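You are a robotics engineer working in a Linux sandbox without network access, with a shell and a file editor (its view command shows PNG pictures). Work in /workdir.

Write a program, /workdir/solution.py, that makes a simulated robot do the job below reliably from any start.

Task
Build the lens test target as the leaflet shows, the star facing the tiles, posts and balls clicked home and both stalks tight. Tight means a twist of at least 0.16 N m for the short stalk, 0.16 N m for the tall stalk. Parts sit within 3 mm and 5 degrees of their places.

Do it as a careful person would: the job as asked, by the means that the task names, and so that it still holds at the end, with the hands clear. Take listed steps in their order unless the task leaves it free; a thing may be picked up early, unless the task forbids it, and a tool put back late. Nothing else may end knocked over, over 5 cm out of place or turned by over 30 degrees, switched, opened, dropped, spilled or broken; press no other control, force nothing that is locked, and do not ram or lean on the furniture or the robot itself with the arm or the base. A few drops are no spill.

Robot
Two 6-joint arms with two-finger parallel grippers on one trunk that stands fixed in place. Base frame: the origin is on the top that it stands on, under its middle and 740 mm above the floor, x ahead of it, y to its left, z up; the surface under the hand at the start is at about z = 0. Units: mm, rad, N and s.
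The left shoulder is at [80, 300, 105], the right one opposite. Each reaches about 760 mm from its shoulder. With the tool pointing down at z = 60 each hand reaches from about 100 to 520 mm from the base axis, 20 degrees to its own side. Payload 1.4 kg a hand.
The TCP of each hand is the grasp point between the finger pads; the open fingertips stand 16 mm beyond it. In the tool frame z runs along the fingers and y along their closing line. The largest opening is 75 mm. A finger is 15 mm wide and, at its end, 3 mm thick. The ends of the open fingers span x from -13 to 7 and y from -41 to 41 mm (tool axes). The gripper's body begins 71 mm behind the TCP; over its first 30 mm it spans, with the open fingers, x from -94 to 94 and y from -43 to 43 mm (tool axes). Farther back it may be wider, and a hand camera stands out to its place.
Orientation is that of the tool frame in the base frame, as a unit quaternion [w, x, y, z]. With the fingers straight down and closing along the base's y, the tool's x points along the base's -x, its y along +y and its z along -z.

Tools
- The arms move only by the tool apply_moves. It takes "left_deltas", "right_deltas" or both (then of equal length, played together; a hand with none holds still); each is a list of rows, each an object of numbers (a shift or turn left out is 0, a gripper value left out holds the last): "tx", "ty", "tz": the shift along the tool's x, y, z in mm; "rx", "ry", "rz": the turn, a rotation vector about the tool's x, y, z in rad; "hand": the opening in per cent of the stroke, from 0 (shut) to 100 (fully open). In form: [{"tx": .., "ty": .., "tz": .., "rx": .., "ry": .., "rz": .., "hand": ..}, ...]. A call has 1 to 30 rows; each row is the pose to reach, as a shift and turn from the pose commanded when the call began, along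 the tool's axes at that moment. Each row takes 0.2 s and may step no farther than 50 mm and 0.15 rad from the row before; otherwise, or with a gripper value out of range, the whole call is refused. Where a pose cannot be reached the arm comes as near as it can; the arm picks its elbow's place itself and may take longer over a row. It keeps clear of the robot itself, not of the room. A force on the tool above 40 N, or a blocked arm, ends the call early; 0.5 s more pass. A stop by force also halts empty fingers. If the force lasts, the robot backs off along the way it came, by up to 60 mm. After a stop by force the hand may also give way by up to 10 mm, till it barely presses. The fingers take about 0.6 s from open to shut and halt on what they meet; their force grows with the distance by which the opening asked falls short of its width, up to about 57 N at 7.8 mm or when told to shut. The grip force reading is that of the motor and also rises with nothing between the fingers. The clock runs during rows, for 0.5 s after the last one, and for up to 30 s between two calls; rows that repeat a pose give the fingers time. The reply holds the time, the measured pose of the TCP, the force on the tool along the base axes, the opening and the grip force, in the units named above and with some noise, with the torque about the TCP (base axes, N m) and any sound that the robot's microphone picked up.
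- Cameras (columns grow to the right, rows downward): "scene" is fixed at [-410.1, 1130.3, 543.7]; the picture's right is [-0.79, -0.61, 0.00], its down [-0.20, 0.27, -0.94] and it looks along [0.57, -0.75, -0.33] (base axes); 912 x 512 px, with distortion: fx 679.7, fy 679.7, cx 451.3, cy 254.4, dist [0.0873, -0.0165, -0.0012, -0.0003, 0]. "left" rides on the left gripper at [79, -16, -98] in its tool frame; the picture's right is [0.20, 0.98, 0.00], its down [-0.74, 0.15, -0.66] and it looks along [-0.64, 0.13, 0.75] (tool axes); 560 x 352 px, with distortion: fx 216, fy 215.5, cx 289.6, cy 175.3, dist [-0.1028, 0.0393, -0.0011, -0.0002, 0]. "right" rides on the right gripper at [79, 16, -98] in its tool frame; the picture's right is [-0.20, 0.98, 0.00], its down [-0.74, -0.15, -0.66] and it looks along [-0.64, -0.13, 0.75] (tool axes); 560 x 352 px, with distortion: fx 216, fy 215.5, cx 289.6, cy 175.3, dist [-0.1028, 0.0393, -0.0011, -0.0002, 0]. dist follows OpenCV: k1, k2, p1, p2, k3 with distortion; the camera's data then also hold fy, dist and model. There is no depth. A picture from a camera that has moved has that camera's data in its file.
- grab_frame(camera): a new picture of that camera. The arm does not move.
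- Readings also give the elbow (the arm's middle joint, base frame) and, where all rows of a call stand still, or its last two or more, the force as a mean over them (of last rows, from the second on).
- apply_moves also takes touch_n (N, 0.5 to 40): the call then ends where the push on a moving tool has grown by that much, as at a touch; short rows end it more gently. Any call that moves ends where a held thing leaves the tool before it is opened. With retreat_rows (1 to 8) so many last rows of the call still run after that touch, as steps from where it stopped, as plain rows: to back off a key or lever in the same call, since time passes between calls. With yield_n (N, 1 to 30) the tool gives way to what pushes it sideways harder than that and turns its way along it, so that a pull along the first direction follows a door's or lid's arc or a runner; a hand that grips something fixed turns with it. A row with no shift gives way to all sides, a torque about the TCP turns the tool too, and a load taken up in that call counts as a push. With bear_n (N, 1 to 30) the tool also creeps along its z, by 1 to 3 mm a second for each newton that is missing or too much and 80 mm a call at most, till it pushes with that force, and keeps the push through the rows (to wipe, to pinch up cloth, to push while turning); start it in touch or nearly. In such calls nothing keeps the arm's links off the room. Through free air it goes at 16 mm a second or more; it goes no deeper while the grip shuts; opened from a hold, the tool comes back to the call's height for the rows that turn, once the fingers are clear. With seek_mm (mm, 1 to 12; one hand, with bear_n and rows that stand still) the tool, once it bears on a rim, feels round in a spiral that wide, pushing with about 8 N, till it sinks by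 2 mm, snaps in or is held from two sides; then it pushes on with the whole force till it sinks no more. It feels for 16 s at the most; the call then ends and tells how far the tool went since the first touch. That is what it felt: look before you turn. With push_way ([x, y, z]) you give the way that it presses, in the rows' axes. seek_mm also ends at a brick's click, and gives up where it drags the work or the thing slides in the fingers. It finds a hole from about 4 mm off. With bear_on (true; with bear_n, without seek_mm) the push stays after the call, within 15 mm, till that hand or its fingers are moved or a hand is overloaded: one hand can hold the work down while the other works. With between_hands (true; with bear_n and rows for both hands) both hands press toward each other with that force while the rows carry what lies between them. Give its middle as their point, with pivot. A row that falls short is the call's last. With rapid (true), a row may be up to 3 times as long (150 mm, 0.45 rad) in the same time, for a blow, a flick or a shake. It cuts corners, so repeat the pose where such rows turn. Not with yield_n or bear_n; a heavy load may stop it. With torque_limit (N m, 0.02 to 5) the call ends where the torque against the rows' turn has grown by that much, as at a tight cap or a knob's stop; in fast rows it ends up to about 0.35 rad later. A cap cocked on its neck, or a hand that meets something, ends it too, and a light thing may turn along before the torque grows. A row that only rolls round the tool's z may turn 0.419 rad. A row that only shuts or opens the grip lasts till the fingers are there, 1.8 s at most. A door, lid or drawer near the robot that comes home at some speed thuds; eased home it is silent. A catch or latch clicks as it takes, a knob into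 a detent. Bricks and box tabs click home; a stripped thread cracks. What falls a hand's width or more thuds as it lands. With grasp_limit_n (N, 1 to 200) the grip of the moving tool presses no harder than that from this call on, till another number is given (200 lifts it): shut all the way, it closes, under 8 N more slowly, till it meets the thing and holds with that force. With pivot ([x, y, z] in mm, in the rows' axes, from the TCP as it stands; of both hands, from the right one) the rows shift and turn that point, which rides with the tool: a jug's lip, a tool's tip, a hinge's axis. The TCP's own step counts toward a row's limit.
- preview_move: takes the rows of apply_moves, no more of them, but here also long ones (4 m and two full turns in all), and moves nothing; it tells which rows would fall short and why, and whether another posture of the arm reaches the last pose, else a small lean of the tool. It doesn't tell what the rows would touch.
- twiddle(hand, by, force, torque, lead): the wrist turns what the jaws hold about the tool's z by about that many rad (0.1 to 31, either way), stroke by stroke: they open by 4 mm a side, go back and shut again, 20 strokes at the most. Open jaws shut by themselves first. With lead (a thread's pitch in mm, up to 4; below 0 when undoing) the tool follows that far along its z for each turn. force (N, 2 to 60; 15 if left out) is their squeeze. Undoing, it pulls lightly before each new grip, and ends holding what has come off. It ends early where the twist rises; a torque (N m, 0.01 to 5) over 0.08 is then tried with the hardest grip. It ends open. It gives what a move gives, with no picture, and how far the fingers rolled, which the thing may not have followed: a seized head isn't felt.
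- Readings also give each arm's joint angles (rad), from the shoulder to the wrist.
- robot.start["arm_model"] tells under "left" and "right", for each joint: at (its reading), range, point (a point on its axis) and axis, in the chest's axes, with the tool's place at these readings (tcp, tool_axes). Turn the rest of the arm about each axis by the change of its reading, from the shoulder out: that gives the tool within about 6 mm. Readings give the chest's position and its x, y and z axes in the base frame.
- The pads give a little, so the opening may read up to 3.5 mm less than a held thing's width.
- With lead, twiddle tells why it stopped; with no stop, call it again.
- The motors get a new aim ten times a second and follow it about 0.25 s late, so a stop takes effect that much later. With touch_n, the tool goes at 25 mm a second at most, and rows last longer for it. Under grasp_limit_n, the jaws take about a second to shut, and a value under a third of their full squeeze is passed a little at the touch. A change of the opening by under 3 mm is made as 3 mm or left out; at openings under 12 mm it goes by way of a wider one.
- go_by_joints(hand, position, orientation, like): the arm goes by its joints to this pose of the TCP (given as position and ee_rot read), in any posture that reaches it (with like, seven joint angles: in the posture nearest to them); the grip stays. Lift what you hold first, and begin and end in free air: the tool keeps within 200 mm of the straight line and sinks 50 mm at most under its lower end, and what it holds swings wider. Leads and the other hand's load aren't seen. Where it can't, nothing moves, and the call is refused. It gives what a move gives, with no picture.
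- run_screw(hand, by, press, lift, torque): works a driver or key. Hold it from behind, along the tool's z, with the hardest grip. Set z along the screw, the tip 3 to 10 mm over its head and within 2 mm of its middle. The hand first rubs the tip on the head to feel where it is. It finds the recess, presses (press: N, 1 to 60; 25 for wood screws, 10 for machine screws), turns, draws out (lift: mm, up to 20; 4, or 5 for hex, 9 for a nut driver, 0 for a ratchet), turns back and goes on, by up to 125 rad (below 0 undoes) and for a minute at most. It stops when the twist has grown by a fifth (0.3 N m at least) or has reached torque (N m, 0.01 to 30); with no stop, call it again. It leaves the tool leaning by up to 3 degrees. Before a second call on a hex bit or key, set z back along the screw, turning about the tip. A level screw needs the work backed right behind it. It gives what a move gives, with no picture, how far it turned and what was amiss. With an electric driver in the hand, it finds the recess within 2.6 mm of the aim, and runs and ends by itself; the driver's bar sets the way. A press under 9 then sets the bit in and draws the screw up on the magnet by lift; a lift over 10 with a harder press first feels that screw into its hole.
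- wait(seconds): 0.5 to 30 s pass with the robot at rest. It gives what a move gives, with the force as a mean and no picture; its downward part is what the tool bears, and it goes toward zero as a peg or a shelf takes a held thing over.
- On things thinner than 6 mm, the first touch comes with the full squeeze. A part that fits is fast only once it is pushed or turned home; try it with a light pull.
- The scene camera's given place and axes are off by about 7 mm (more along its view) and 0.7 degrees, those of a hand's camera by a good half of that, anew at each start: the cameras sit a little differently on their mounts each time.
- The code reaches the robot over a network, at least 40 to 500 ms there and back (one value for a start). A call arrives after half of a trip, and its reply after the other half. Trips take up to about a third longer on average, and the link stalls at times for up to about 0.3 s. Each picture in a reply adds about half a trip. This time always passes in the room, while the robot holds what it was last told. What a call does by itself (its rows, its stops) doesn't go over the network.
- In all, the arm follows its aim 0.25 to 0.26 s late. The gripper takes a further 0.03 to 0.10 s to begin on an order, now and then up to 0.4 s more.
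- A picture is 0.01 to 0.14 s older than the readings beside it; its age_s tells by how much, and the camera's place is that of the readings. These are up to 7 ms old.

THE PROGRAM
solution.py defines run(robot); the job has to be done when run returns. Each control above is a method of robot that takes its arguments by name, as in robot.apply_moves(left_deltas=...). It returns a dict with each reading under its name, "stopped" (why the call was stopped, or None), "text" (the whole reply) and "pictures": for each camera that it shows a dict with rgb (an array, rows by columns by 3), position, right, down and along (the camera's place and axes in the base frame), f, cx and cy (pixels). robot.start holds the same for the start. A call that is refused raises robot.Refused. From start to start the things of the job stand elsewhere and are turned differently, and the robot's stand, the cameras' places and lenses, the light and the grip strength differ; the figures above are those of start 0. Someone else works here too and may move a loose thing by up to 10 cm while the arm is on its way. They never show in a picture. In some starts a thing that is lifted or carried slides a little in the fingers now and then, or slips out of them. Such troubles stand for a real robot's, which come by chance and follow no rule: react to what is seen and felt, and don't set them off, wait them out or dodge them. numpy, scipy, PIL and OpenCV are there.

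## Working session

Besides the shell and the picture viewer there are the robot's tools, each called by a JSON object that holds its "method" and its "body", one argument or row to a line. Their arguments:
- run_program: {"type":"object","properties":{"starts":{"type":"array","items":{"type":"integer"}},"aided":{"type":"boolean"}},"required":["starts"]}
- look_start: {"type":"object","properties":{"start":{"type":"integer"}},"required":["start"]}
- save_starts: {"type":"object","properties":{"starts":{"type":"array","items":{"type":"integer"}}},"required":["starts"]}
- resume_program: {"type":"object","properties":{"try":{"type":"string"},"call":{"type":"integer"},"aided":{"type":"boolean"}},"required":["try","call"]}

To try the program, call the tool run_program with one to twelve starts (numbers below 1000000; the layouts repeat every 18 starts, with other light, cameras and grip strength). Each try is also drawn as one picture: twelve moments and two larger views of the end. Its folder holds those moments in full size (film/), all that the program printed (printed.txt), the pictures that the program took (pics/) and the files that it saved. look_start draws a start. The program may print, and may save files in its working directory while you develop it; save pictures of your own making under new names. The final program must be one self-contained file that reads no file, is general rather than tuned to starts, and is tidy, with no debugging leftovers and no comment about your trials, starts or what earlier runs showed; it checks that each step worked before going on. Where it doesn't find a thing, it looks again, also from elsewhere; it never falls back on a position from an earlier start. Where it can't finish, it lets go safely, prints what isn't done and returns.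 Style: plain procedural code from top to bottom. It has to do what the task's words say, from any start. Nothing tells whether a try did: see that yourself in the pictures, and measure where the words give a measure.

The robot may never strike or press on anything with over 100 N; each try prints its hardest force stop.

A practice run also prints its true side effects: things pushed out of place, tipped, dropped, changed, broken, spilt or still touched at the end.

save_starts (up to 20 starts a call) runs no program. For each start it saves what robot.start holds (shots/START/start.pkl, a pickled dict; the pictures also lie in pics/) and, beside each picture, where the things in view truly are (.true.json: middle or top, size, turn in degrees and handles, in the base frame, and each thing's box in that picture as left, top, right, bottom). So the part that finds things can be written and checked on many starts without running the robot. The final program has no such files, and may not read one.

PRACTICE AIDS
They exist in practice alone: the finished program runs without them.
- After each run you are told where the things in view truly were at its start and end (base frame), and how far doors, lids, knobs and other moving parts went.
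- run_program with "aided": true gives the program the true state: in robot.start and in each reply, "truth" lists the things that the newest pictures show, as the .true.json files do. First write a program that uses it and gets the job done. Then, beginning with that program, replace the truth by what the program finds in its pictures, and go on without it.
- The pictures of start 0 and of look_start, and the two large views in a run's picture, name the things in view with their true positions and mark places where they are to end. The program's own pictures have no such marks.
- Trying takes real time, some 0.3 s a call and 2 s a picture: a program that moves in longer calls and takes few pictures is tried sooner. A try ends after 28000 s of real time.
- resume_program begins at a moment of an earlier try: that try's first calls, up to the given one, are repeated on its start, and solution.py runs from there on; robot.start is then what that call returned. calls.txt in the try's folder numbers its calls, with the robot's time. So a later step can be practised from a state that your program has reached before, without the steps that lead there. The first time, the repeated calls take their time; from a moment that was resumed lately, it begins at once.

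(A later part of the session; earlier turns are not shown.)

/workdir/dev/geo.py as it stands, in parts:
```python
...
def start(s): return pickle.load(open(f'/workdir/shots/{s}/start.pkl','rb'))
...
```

```bash
cd /workdir/runs/003_start0; ls -R . | head -80; cut -c1-600 printed.txt | head -70; cut -c1-200 calls.txt | head
```

```text
.:
calls.txt
film
film.png
log.pkl
pics
printed.txt
solution.py

./film:
00_0s.png
01_0s.png
02_5s.png
03_5s.png
04_11s.png
05_11s.png
06_16s.png
07_16s.png
08_23s.png
09_23s.png
10_23s.png
11_23s.png

./pics:
000_left.json
000_left.png
000_right.json
000_right.png
000_scene.json
000_scene.png
005_left.json
005_left.png
007_left.json
007_left.png
009_left.json
009_left.png
011_left.json
011_left.png
014_left.json
014_left.png
016_left.json
016_left.png
018_left.json
018_left.png
020_left.json
020_left.png
023_left.json
023_left.png
025_left.json
025_left.png
027_left.json
027_left.png
029_left.json
029_left.png
/workdir/runs/003_start0 ['.link', 'solution.py', 'printed.txt', 'pics'] True 3.13.15 (main, Aug  5 2026, 12:25:43) [GCC 15.3.0] 2
['Refused', 'start']
dict_keys(['stopped', 'text', 'clock', 'left_position', 'left_ee_rot', 'left_force', 'left_moment', 'left_width', 'left_grip_force', 'left_joint angles', 'left_elbow', 'right_position', 'right_ee_rot', 'right_force', 'right_moment', 'right_width', 'right_grip_force', 'right_joint angles', 'right_elbow', 'chest position', 'chest axes', 'truth', 'pictures', 'arm_model'])
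[{'name': 'target base', 'centre': [380.0, 130.0, 24.0], 'size': [300.0, 200.0, 32.0], 'yaw': -90.0, 'tilt': 0, 'foot_top_z': [8.0, 40.0]}, {'name': 'white tile', 'centre': [458.0, 528.0, 17.0], 'size': [28.0, 28.0, 18.0], 'yaw': 34.0, 'tilt': 0, 'foot_top_z': [8.0, 26.0]}, {'name': 'grey tile', 'centre': [237.0, 502.0, 17.0], 'size': [28.0, 28.0, 18.0], 'yaw': 172.0, 'tilt': 0, 'foot_top_z': [8.0, 26.0]}, {'name': 'black tile', 'centre': [396.0, 419.0, 17.0], 'size': [28.0, 28.0, 18.0], 'yaw': 46.0, 'tilt': 0, 'foot_top_z': [8.0, 26.0]}, {'name': 'teal tile', 'centre': [342.0, 393.0, 17.0], '
move left [380. 297. 260.] -> [393.9, 297.5, 156.0] [-0.34 -0.34  0.23] [-0.2, 0.5, -2.1] None [] 1.0 0.32
clock: 1.0
left_position: [393.9, 297.5, 156.0]
left_ee_rot: [0.003, -0.002, 1.0, -0.003]
left_force: [-0.2, 0.5, -2.1]
left_moment: [0.0, -0.07, 0.0]
left_width: 74.9
left_grip_force: 0.1
left_joint angles: [0.003, 0.429, 0.0, 1.175, 1.532, 1.566, 0.009]
left_elbow: [189.9, 299.0, 345.0]
left hand out of reach, approached as far as the arm can: row 2 (row 2: joint 4 at its end (1 is at the shoulder); short by 20.0 mm and 0.0 rad)
right_position: [399.1, -297.5, 131.0]
right_ee_rot: [0.003, 0.003, 1.0, 0.003]
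right_force: [0.2, -0.2, -0.3]
right_moment: [-0.02, -0.03, 0.0]
right_width: 74.9
right_grip_force: 0.1
right_joint angles: [0.003, 0.435, 0.0, 1.269, 1.433, 1.566, 0.009]
right_elbow: [190.8, -300.1, 344.9]
left joints allow a turn about the tool's z of: [2.094, -2.094]
chest position: [0.1, 0.0, 105.1]
chest axes: [[1.0, 0.0, 0.0], [0.0, 1.0, 0.0], [0.0, 0.0, 1.0]]
dict_keys(['stopped', 'text', 'clock', 'left_position', 'left_ee_rot', 'left_force', 'left_moment', 'left_width', 'left_grip_force', 'left_joint angles', 'left_elbow', 'left hand out of reach, approached as far as the arm can', 'right_position', 'right_ee_rot', 'right_force', 'right_moment', 'right_width', 'right_grip_force', 'right_joint angles', 'right_elbow', "left joints allow a turn about the tool's z of", 'chest position', 'chest axes', 'truth', 'pictures'])
move left [440. 260. 300.] -> [451.0, 259.8, 199.5] [-0.41 -0.26  0.03] [5.0, 0.7, 1.1] None [] 3.5 0.68
move left [560. 290. 290.] -> [572.9, 290.3, 191.4] [-0.05 -1.05  0.28] [-7.3, -0.7, -3.7] None [] 5.1 0.49
grab 0.538078784942627 None
move left [560. 200. 290.] -> [573.3, 199.2, 191.2] [-0.41 -1.03 -0.25] [-8.5, 2.6, -3.3] None [] 6.6 0.43
grab 0.2843618392944336 None
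move left [560. 110. 290.] -> [573.9, 109.7, 194.3] [-0.28 -1.14 -0.15] [-7.5, 3.0, -3.6] None [] 7.9 0.37
grab 0.28260016441345215 None
move left [560.  20. 290.] -> [573.7, 21.8, 192.8] [-0.51 -0.8  -0.16] [-7.3, 5.4, -3.4] None [] 9.2 0.36
grab 0.37132978439331055 None
move left [535.  20. 200.] -> [548.0, 20.1, 99.1] [ 0.14 -0.02  0.1 ] [6.5, -3.5, 0.3] None [] 10.7 0.43
grab 0.47986578941345215 None
move left [535. 110. 200.] -> [547.8, 112.8, 99.2] [ 0.07 -0.3   0.44] [5.9, -2.3, -0.7] None [] 12.0 0.36
grab 0.27942323684692383 None
move left [535. 200. 200.] -> [546.3, 201.6, 97.7] [-0.04  0.03  0.52] [4.7, -1.7, -0.5] None [] 13.3 0.37
grab 0.2925112247467041 None
move left [535. 290. 200.] -> [548.2, 291.1, 98.0] [-0.2  -0.28  0.11] [4.6, -1.1, -0.9] None [] 14.6 0.38
grab 0.27997636795043945 None
move left [515. 290. 125.] -> [534.9, 290.4, 52.0] [-0.1  -1.31  0.19] [-3.1, 0.5, 5.4] stopped in row 3 (left hand): the force on the tool passed its limit at 45 N (the readings are from after the stop); the commanded pose is now the measured one [] 16.1 0.61
grab 0.5703413486480713 None
move left [515. 200. 125.] -> [537.2, 216.2, 53.1] [ 6.47 -2.15 -0.78] [-6.0, 8.1, 10.8] None [] 17.4 0.88
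grab 0.3473634719848633 None
move left [515. 110. 125.] -> [535.9, 126.2, 50.0] [ 6.07 -1.7  -0.4 ] [-4.5, 10.0, 8.4] None [] 18.7 0.83
grab 0.3811981678009033 None
move left [515.  20. 125.] -> [534.8, 30.6, 48.8] [ 3.68 -0.98 -0.08] [-5.4, 7.0, 5.8] None [] 20.2 1.04
grab 0.41274118423461914 None
taken
dict_keys(['stopped', 'text', 'taken', 'truth', 'pictures'])
[{'name': 'target base', 'centre': [380.0, 130.0, 24.0], 'size': [300.0, 200.0, 32.0], 'yaw': -90.0, 'tilt': 0, 'foot_top_z': [8.0, 40.0]}, {'name': 'white tile', 'centre': [458.0, 528.0, 17.0], 'size': [28.0, 28.0, 18.0], 'yaw': 34.0, 'tilt': 0, 'foot_top_z': [8.0, 26.0]}, {'name': 'grey tile', 'centre': [237.0, 502.0, 17.0], 'size': [28.0, 28.0, 18.0], 'yaw': 172.0, 'tilt': 0, 'foot_top_z': [8.0, 26.0]}, {'name': 'black tile', 'centre': [396.0, 419.0, 17.0], 'size': [28.0, 28.0, 18.0], 'yaw': 46.0, 'tilt': 0, 'foot_top_z': [8.0, 26.0]}, {'name': 'teal tile', 'centre': [342.0, 393.0, 17.0], '
move left [400. 250. 250.] -> [418.4, 250.3, 172.7] [-0.1  -1.2   0.56] [-3.4, 1.1, -2.2] None [] 22.9 0.96
1 1.0 s apply_moves
2 3.5 s apply_moves
3 5.1 s apply_moves
4 5.2 s grab_frame
5 6.6 s apply_moves
6 6.7 s grab_frame
7 7.9 s apply_moves
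8 8.0 s grab_frame
9 9.2 s apply_moves
10 9.3 s grab_frame
```

View /workdir/runs/003_start0/film.png

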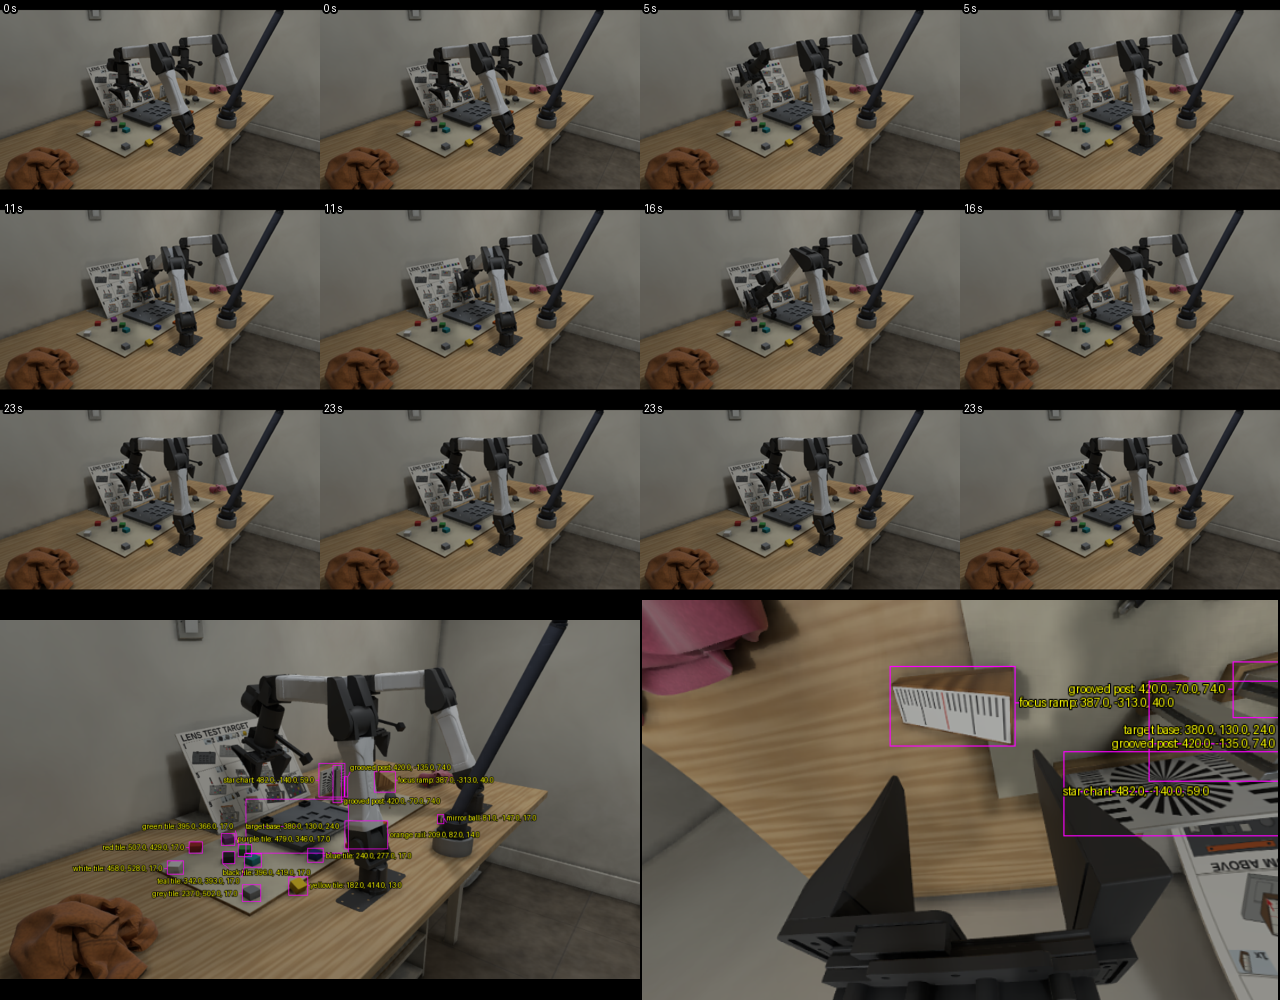

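```bash
cd /workdir/runs/003_start0/pics; python3 -c "
from PIL import Image
import glob
fs=sorted(glob.glob('0*_left.png'))[1:]
W=Image.new('RGB',(560*4,352*3))
for i,f in enumerate(fs): W.paste(Image.open(f).rotate(180),((i%4)*560,(i//4)*352))
W.save('/tmp/a.png')"
```

```text
(no output)
```

View /tmp/a.png

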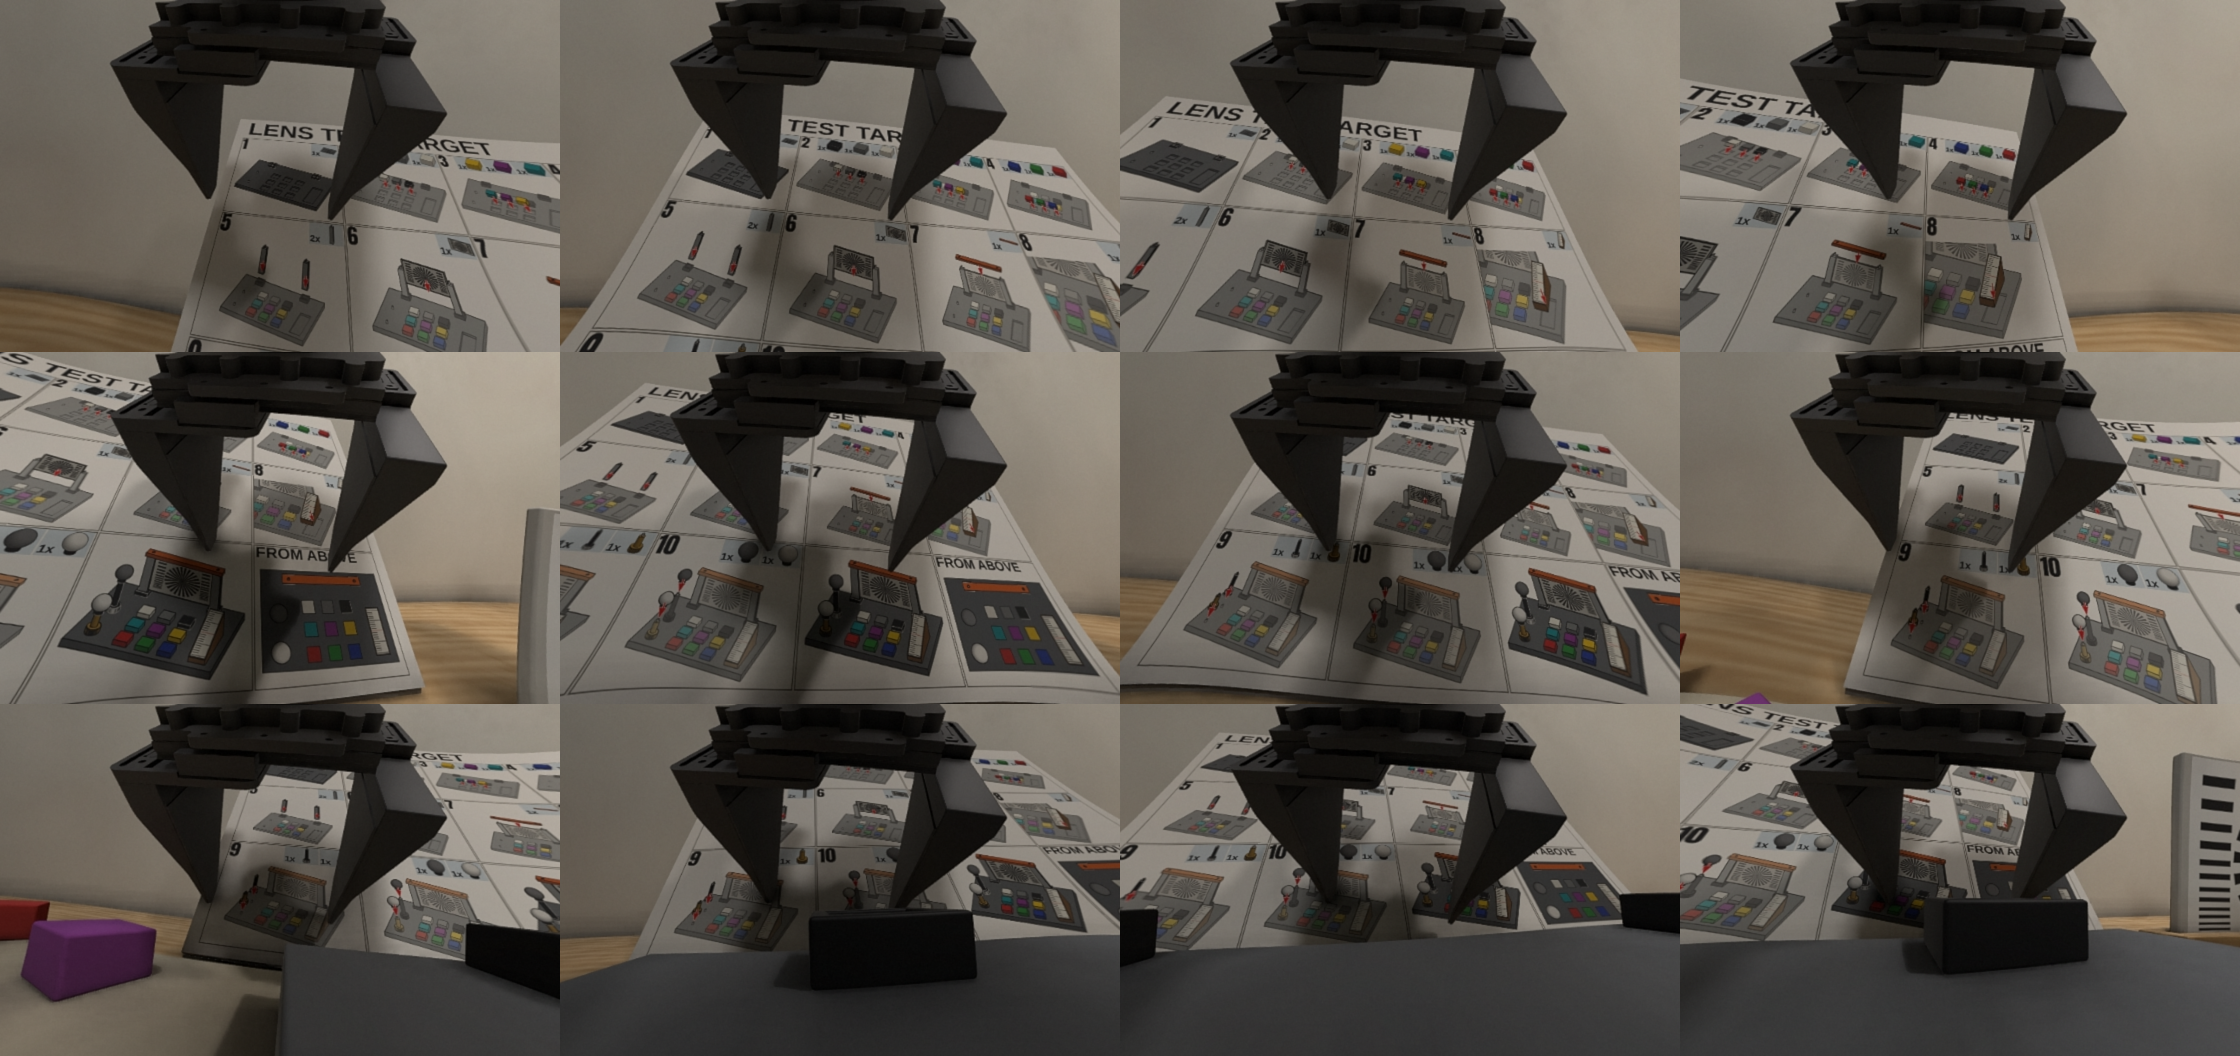

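```bash
cd /workdir/runs/003_start0/pics; python3 -c "
from PIL import Image
a=Image.open('014_left.png').rotate(180).crop((40,170,440,350)).resize((1600,720),Image.LANCZOS)
b=Image.open('020_left.png').rotate(180).crop((170,170,560,350)).resize((1560,720),Image.LANCZOS)
W=Image.new('RGB',(1600,1440));W.paste(a,(0,0));W.paste(b,(0,720))
W=W.point(lambda v:min(255,int(255*(v/170)**0.7)))
W.save('/tmp/a.png')"
```

```text
(no output)
```

View /tmp/a.png

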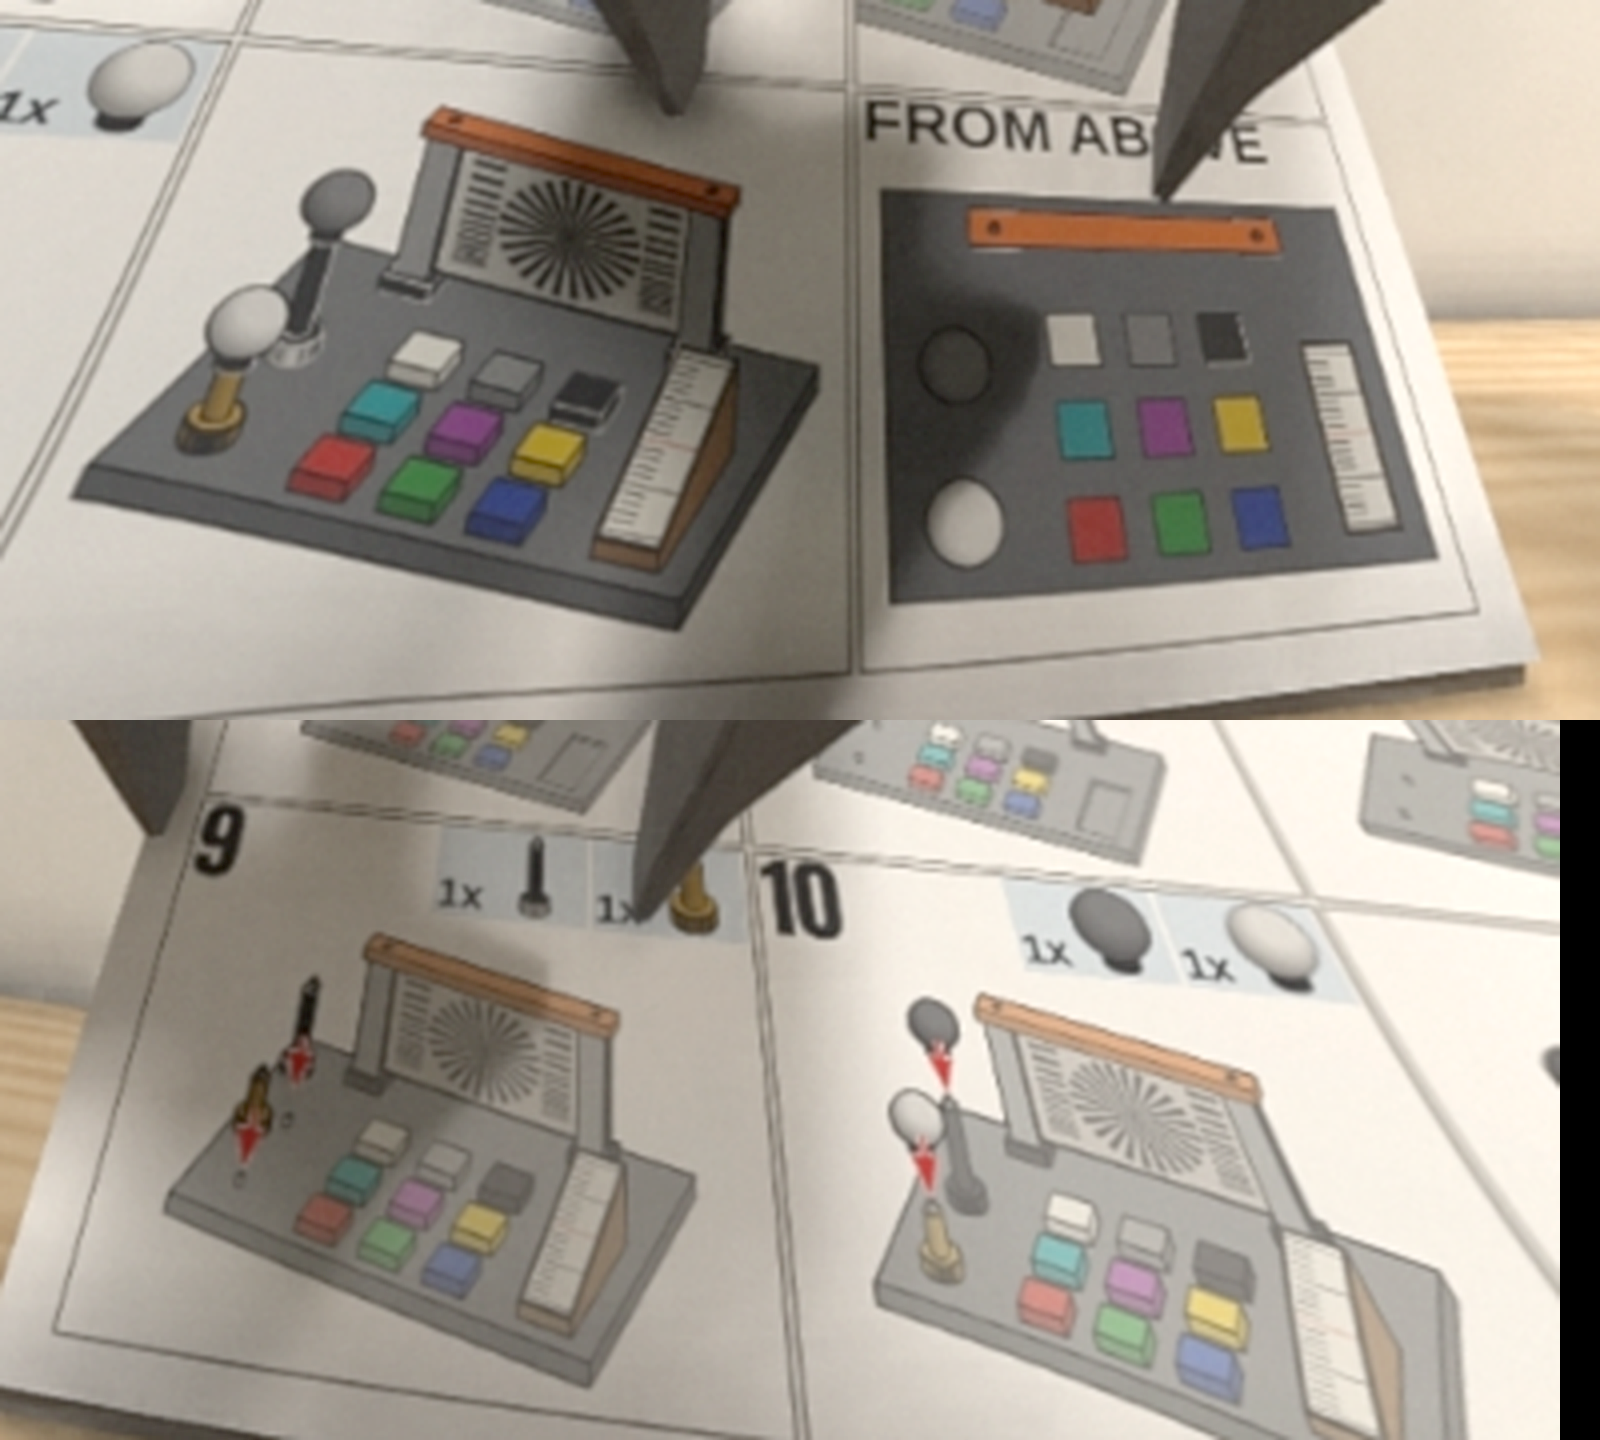

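```bash
cd /workdir/dev && cat > kin0.py <<'E'
import numpy as np
from scipy.spatial.transform import Rotation as Rot
def rotv(v): return Rot.from_rotvec(v).as_matrix()
def R_of(q): return Rot.from_quat([q[1],q[2],q[3],q[0]]).as_matrix()
def fk_model(m,q,chest=(0,0,105)):
    R=np.eye(3);p=np.zeros(3)
    for i in range(7):
        if i==2: continue
        a=np.array(m['axis'][i]);a/=np.linalg.norm(a);o=np.array(m['point'][i])
        Ri=rotv(a*(q[i]-m['at'][i]))
        p=p+R@(o-Ri@o);R=R@Ri
    return R@np.array(m['tcp'])+p+chest, R@np.array(m['tool_axes']).T
E
python3 -c "
from kin0 import *; from geo import *
np.set_printoptions(precision=3,suppress=True)
for s in (0,2,3,10):
  d=start(s)
  for h in ('left','right'):
    m=d['arm_model'][h]
    q=[0,0,0,np.pi/2,np.pi/2,np.pi/2,0]
    R=np.eye(3);p=np.zeros(3);out=[]
    for i in range(7):
        if i==2: continue
        a=np.array(m['axis'][i]);a/=np.linalg.norm(a);o=np.array(m['point'][i])
        out.append((R@o+p).round(1).tolist())
        Ri=rotv(a*(q[i]-m['at'][i]))
        p=p+R@(o-Ri@o);R=R@Ri
    print(s,h,out,fk_model(m,q)[0],np.degrees(Rot.from_matrix(fk_model(m,q)[1]@np.diag([-1,1,-1])).as_rotvec()))
    print('   at reading',fk_model(m,d[h+'_joint angles'],d['chest position'])[0]-d[h+'_position'], d['chest position'])
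L=pickle.load(open('../runs/003_start0/log.pkl','rb'));m=start(0)['arm_model']['left']
for r in L:
    if 'left_position' in r:
        p,R=fk_model(m,r['left_joint angles']);print(p-r['left_position'],np.degrees(Rot.from_matrix(R@R_of(r['left_ee_rot']).T).as_rotvec()),r['left_joint angles'])
"
```

```text
0 left [[60.0, 300.0, -40.9], [80.0, 300.0, -0.0], [80.0, 299.9, 264.0], [325.0, 299.9, 324.1], [364.4, 300.0, 250.0], [324.9, 300.0, 214.8]] [280.952 300.032 188.708] [-0.002  0.001 -0.004]
   at reading [0.059 0.288 0.282] [0.1, 0.0, 105.1]
0 right [[60.0, -300.0, -40.9], [80.0, -300.0, 0.0], [79.9, -300.0, 264.1], [325.0, -300.0, 324.0], [364.5, -300.0, 250.1], [325.0, -300.0, 214.7]] [ 280.97  -300.008  188.725] [-0.001 -0.007 -0.   ]
   at reading [ 0.244 -0.29  -0.011] [0.1, 0.0, 105.1]
2 left [[60.0, 300.0, -40.9], [80.0, 300.0, 0.0], [79.9, 299.9, 264.1], [324.9, 300.0, 324.1], [364.4, 300.1, 250.0], [325.0, 300.1, 214.8]] [280.927 300.045 188.73 ] [ 0.007 -0.005  0.009]
   at reading [0.078 0.247 0.133] [-0.0, -0.1, 105.1]
2 right [[60.0, -300.0, -40.9], [80.0, -300.0, 0.0], [79.9, -299.9, 264.1], [324.9, -300.0, 324.1], [364.5, -300.0, 250.1], [325.0, -300.0, 214.8]] [ 280.964 -299.97   188.709] [ 0.003 -0.009  0.002]
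   at reading [ 0.061 -0.211  0.298] [-0.0, -0.1, 105.1]
3 left [[60.0, 300.0, -40.9], [80.0, 300.0, -0.0], [80.0, 300.0, 264.0], [325.0, 299.9, 324.0], [364.5, 300.0, 250.0], [325.0, 300.0, 214.7]] [281.024 299.947 188.665] [ 0.003  0.004 -0.004]
   at reading [-0.097  0.162 -0.403] [0.0, -0.0, 104.8]
3 right [[60.0, -300.0, -40.9], [80.0, -300.0, 0.0], [80.0, -300.0, 264.0], [325.0, -299.9, 324.1], [364.4, -300.0, 250.1], [325.0, -300.0, 214.8]] [ 281.025 -299.97   188.792] [-0.005 -0.002  0.002]
   at reading [ 0.061  0.234 -0.519] [0.0, -0.0, 104.8]
10 left [[60.0, 300.0, -40.9], [80.0, 300.0, 0.0], [80.0, 299.9, 264.0], [325.0, 300.0, 324.0], [364.5, 300.0, 250.0], [325.0, 299.9, 214.7]] [280.995 299.962 188.706] [ 0.002  0.008 -0.003]
   at reading [ 0.169  0.518 -0.081] [0.1, 0.2, 105.0]
10 right [[60.0, -300.0, -40.9], [80.0, -300.0, 0.0], [80.0, -299.9, 264.0], [325.0, -300.0, 324.0], [364.4, -300.0, 250.0], [324.9, -300.0, 214.7]] [ 280.937 -300.025  188.71 ] [ 0.003  0.002 -0.002]
   at reading [ 0.263  0.168 -0.145] [0.1, 0.2, 105.0]
[0.079 0.337 0.376] [0.065 0.026 0.11 ] [0.003, 0.429, 0.0, 1.175, 1.532, 1.566, 0.009]
[-0.239  0.514  0.128] [ 0.035 -0.018  0.082] [0.145, -0.25, 0.0, 2.075, 0.269, 1.695, 0.079]
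[-0.191 -0.47   0.13 ] [-0.042 -0.077 -0.01 ] [0.023, 0.251, 0.0, 1.555, 0.356, 1.583, 0.01]
[-0.185 -0.458  0.044] [ 0.028  0.135 -0.062] [0.213, 0.295, 0.0, 1.497, 0.375, 1.642, 0.054]
[ 0.231  0.388 -0.028] [0.023 0.059 0.117] [0.389, 0.401, 0.0, 1.342, 0.426, 1.712, 0.096]
[ 0.279  0.759 -0.437] [0.106 0.017 0.126] [0.539, 0.574, 0.0, 1.087, 0.518, 1.761, 0.134]
[-0.057  0.16  -0.051] [0.133 0.086 0.043] [0.571, 0.515, 0.0, 1.538, 0.147, 1.78, 0.145]
[-0.137  0.058 -0.264] [ 0.034 -0.018  0.037] [0.407, 0.358, 0.0, 1.775, 0.052, 1.726, 0.105]
[-0.272  0.582 -0.767] [0.052 0.063 0.087] [0.223, 0.264, 0.0, 1.906, 0.016, 1.66, 0.063]
[ 0.123  0.458 -0.113] [0.008 0.016 0.159] [0.019, 0.232, 0.0, 1.948, -0.003, 1.578, 0.009]
[-0.101  0.013 -0.169] [-0.014  0.008  0.017] [0.023, 0.262, 0.0, 2.129, -0.232, 1.581, 0.009]
[0.165 0.385 0.116] [0.012 0.113 0.01 ] [0.223, 0.297, 0.0, 2.077, -0.211, 1.703, -0.052]
[-0.422 -0.327 -0.009] [ 0.035  0.015 -0.028] [0.417, 0.386, 0.0, 1.95, -0.147, 1.775, 0.009]
[-0.068  0.124  0.097] [ 0.012  0.13  -0.022] [0.581, 0.527, 0.0, 1.728, -0.047, 1.81, 0.093]
[0.321 0.045 0.039] [ 0.006 -0.018 -0.011] [0.145, 0.187, 0.0, 1.431, 1.157, 1.625, 0.145]
```

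```bash
cd /workdir/dev && cat > ex.py <<'E'
"""exploration helpers"""
import numpy as np, pickle, time
from scipy.spatial.transform import Rotation as Rot
np.set_printoptions(precision=2,suppress=True,linewidth=160)
def rotv(v): return Rot.from_rotvec(v).as_matrix()
def logm(R): return Rot.from_matrix(R).as_rotvec()
def R_of(q): return Rot.from_quat([q[1],q[2],q[3],q[0]]).as_matrix()
def Rx(a): return rotv([a,0,0])
def Ry(a): return rotv([0,a,0])
def Rz(a): return rotv([0,0,a])
DOWN=np.diag([-1.,1,-1]); SIDE={'left':1,'right':-1}
LO=np.array([-2.58,-1.535,0.035,-1.535,-1.535,-2.059]);HI=np.array([2.58,2.059,3.054,1.535,1.535,2.059])
def pose(yaw,pitch): return Rz(np.radians(yaw))@Ry(-np.radians(pitch))@DOWN
def joints(h,r):
    q=r[h+'_joint angles'];s=SIDE[h]
    return np.array([-s*q[0],q[1],q[3],q[4],s*(q[5]-np.pi/2),s*q[6]])
def fk(h,a):
    R=Rz(a[0]);p=np.array([60,300*SIDE[h],105.])+R@[20,0,0]
    R=R@Ry(a[1]);p=p+R@[0,0,264]
    R=R@Ry(a[2]-np.pi/2);p=p+R@[245,0,60]
    R=R@Ry(a[3]-np.pi/2);p=p+R@[0,0,-74]
    R=R@Rx(a[4])@Rz(a[5])@DOWN
    return p+R@[44,0,166.3],R
def ik(h,p,R):
    w=np.array(p)-R@[44,0,166.3]-[60,300*SIDE[h],105]
    a1=np.arctan2(w[1],w[0]);M=Rz(-a1)@R@DOWN
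    a5=np.arcsin(np.clip(-M[1,2],-1,1));ph=np.arctan2(M[0,2],M[2,2]);a6=np.arctan2(M[1,0],M[1,1])
    r=np.hypot(w[0],w[1])-20+74*np.sin(ph);z=w[2]+74*np.cos(ph)
    L=np.hypot(245,60);c=(r*r+z*z-264**2-L*L)/(2*264*L)
    if abs(c)>1: return None,-1
    e=np.arccos(c);a2=np.arctan2(r,z)-np.arctan2(L*np.sin(e),264+L*c);a3=e+np.arctan2(60,245)
    a=np.array([a1,a2,a3,(ph+np.pi-a2-a3+np.pi)%(2*np.pi)-np.pi,a5,a6])
    return a,min((a-LO).min(),(HI-a).min(),e-0.15)
def cam_in_tool(h):
    s=SIDE[h]
    return np.array([79,-16*s,-98.]),Rot.from_matrix(np.array([[0.2066*s,0.978,0],[-0.737,0.156*s,-0.657],[-0.643,0.135*s,0.754]]).T).as_matrix()
def look(h,P,eye,px=(289,90),near=None,zmin=60):
    """tool pose with the camera at eye and P at about pixel px"""
    c,Rc=cam_in_tool(h);d=np.array([(px[0]-289.6)/216,(px[1]-175.3)/216,1]);d=Rc@d/np.linalg.norm(d)
    v=np.array(P,float)-eye;v/=np.linalg.norm(v)
    R0=Rot.align_vectors([v],[d])[0].as_matrix();best=None
    for t in np.radians(np.arange(0,360,5)):
        R=rotv(v*t)@R0;p=eye-R@c;a,m=ik(h,p,R)
        if m<0.06 or p[2]<zmin: continue
        tips=p+(R@np.array([[0,45,16],[0,-45,16],[-90,70,-80],[-90,-70,-80]]).T).T
        if (tips[:,0]>495+0.27*tips[:,2]).any(): continue
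        cost=np.abs(a-near).sum() if near is not None else np.abs(a[3:]).sum()
        if best is None or cost<best[0]: best=(cost,p,R,a)
    return best and best[1:]
class Bot:
    def __init__(s,robot):
        s.r=robot;s.last=robot.start;s.log=[]
        s.cmd={h:(np.array(robot.start[h+'_position']),R_of(robot.start[h+'_ee_rot'])) for h in SIDE}
    def meas(s,h): return np.array(s.last[h+'_position']),R_of(s.last[h+'_ee_rot'])
    def rows(s,h,poses,hand=None,**k):
        while poses:
            p0,R0=s.cmd[h];part,poses=poses[:30],poses[30:]
            rows=[dict(zip(('tx','ty','tz','rx','ry','rz'),map(float,np.r_[R0.T@(p-p0),logm(R0.T@R)]))) for p,R in part]
            if hand is not None:
                for x in rows:x['hand']=hand
            r=s.r.apply_moves(**{h+'_deltas':rows},**k);s.last=r;s.cmd[h]=part[-1]
            s.log.append(('move',h,part[-1],{a:b for a,b in r.items()}))
            if r['stopped'] or 'out of reach' in r['text']:
                print('!!',r['stopped'],[l for l in r['text'].split('\n') if 'reach' in l]);s.cmd[h]=s.meas(h);break
        return r
    def line(s,h,p,R=None,step=30,**k):
        p0,R0=s.cmd[h];p=np.array(p,float);R=R0 if R is None else R;rv=logm(R0.T@R)
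        n=int(max(1,np.ceil(np.linalg.norm(p-p0)/step),np.ceil(np.linalg.norm(rv)/0.12)))
        return s.rows(h,[(p0+(p-p0)*i/n,R0@rotv(rv*i/n)) for i in range(1,n+1)],**k)
    def jmove(s,h,a,**k):
        a0=ik(h,*s.cmd[h])[0];a=np.array(a);n=int(np.ceil(max(np.abs(a-a0).sum()/0.12,np.abs(a-a0)[:3].sum()/0.06,1)))
        return s.rows(h,[fk(h,a0+(a-a0)*i/n) for i in range(1,n+1)],**k)
    def go(s,h,p,R,**k):
        a,m=ik(h,p,R)
        if m<0: print('no ik',p,m);return None
        return s.jmove(h,a,**k)
    def grab(s,c,tag=''):
        r=s.r.grab_frame(camera=c);pic=r['pictures'][c]
        s.log.append(('pic',c,tag,pic,dict(s.last,pictures=None),r.get('truth')));return pic
    def save(s): pickle.dump(s.log,open('log.pkl','wb'))
E
python3 -c "
from ex import *; from geo import *
for s in (0,2,3):
  d=start(s)
  for h in SIDE:
    a=joints(h,d);p,R=fk(h,a);print(a,p-d[h+'_position'],np.degrees(logm(R@R_of(d[h+'_ee_rot']).T)),ik(h,p,R)[0]-a)
    c=d['pictures'][h];print((R.T@(c['position']-p)),(R.T@np.array([c['right'],c['down'],c['along']]).T).T.round(4).tolist())
for i in range(5):
    a=np.random.uniform(LO,HI)*0.6+[0,0,0.5,0,0,0];print(ik('left',*fk('left',a))[0]-a)
for eye in ([380,130,250],[300,130,300],[300,200,200],[380,250,200],[300,30,200],[380,130,350]):
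    r=look('left',[380,130,24],np.array(eye,float),px=(289,110));print(eye,r and (r[0],r[2]))
"
```

```text
[-0.    0.43  1.3   1.41 -0.    0.01] [-0.01  0.25  0.18] [ 0.01 -0.03 -0.  ] [ 0. -0.  0. -0.  0. -0.]
[ 78.55 -17.16 -98.28] [[0.2041, 0.9789, -0.0003], [-0.7386, 0.1537, -0.6566], [-0.6427, 0.1343, 0.7543]]
[ 0.    0.43  1.27  1.43  0.   -0.01] [ 0.15 -0.29 -0.15] [-0.07  0.08  0.  ] [-0. -0.  0. -0. -0.  0.]
[ 78.5   15.79 -97.43] [[-0.2009, 0.9796, -0.0019], [-0.738, -0.1526, -0.6573], [-0.6441, -0.1305, 0.7536]]
[-0.    0.43  1.26  1.44 -0.    0.01] [ 0.12  0.29 -0.02] [0.07 0.03 0.11] [-0. -0.  0. -0.  0.  0.]
[ 78.87 -17.39 -98.16] [[0.2003, 0.9797, 0.0008], [-0.7391, 0.1516, -0.6563], [-0.6432, 0.1309, 0.7545]]
[-1.03  0.02  1.78  1.33 -0.01  1.03] [ 0.08 -0.09  0.19] [-0.09 -0.06 -0.  ] [-0.  0. -0.  0. -0.  0.]
[ 78.23  15.65 -97.38] [[-0.2034, 0.9791, -0.0003], [-0.7392, -0.1538, -0.6556], [-0.6419, -0.1331, 0.755]]
[ 0.87  0.06  1.74  1.34  0.01 -0.87] [-0.12  0.18 -0.18] [-0.01  0.03  0.06] [ 0.  0. -0. -0. -0. -0.]
[ 77.64 -16.35 -98.63] [[0.2014, 0.9796, 0.0001], [-0.7384, 0.1518, -0.657], [-0.6435, 0.1323, 0.7539]]
[0.01 0.43 1.27 1.43 0.   0.  ] [ 0.02  0.2  -0.41] [-0.01 -0.09  0.12] [-0. -0.  0.  0.  0.  0.]
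[ 78.05  16.6  -97.25] [[-0.2038, 0.979, 0.0003], [-0.7391, -0.1535, -0.6559], [-0.642, -0.1339, 0.7549]]
[-0.  0. -0.  0.  0.  0.]
[ 3.14  0.85  0.16 -0.72  0.53  3.14]
[-0.  0.  0.  0.  0.  0.]
[ 0.  0. -0.  0.  0.  0.]
[-0.  0. -0.  0.  0.  0.]
[380, 130, 250] (array([392.24, 160.88, 127.54]), array([-0.11,  0.47,  1.37,  1.42, -0.41,  1.08]))
[300, 130, 300] (array([353.55, 156.33, 188.02]), array([-0.19,  0.22,  1.4 ,  1.44, -0.32,  0.87]))
[300, 200, 200] (array([378.18, 160.99, 107.98]), array([-0.25,  0.38,  1.46,  1.23, -0.35, -0.  ]))
[380, 250, 200] (array([373.98, 154.02, 117.22]), array([-0.5 ,  0.16,  1.67,  1.16, -0.12, -1.42]))
[300, 30, 200] (array([362.73, 106.46, 120.51]), array([-0.55,  0.39,  1.36,  1.39,  0.21,  1.22]))
[380, 130, 350] (array([372.31, 162.32, 227.54]), array([-0.1 ,  0.09,  1.46,  1.45, -0.4 ,  1.74]))
```

```bash
cd /workdir && cat > solution.py <<'E'
import sys; sys.path.insert(0,'/workdir/dev')
from ex import *
def run(robot):
    b=Bot(robot);T={t['name']:t for t in robot.start['truth']}
    B=np.array(T['target base']['centre']);h='right' if B[1]<0 else 'left'
    o='left' if h=='right' else 'right'
    b.go(o,[250,420*SIDE[o],170],pose(20*SIDE[o],10))
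    a=ik(h,*b.cmd[h])[0];a[1]-=0.25;a[3]-=0.3;b.jmove(h,a)
    rng=np.random.default_rng(0);n=0
    while n<36:
        eye=B+[rng.uniform(-200,60),rng.uniform(-170,170),rng.uniform(170,330)]
        P=B+[rng.uniform(-30,30),rng.uniform(-50,50),0]
        r=look(h,P,eye,px=(289+rng.uniform(-60,60),rng.uniform(70,130)),near=ik(h,*b.cmd[h])[0]*[1,1,1,1,0,0]+[0,0,0,0,0,rng.uniform(-2,2)],zmin=150)
        if r is None or abs(r[0][1]-B[1])>130: continue
        b.jmove(h,r[2]);robot.wait(seconds=0.5);b.last=robot.wait(seconds=0.5);b.grab(h,'base');n+=1
        print(n,r[2],joints(h,b.last)-r[2])
    b.save()
E
```

```text
(no output)
```

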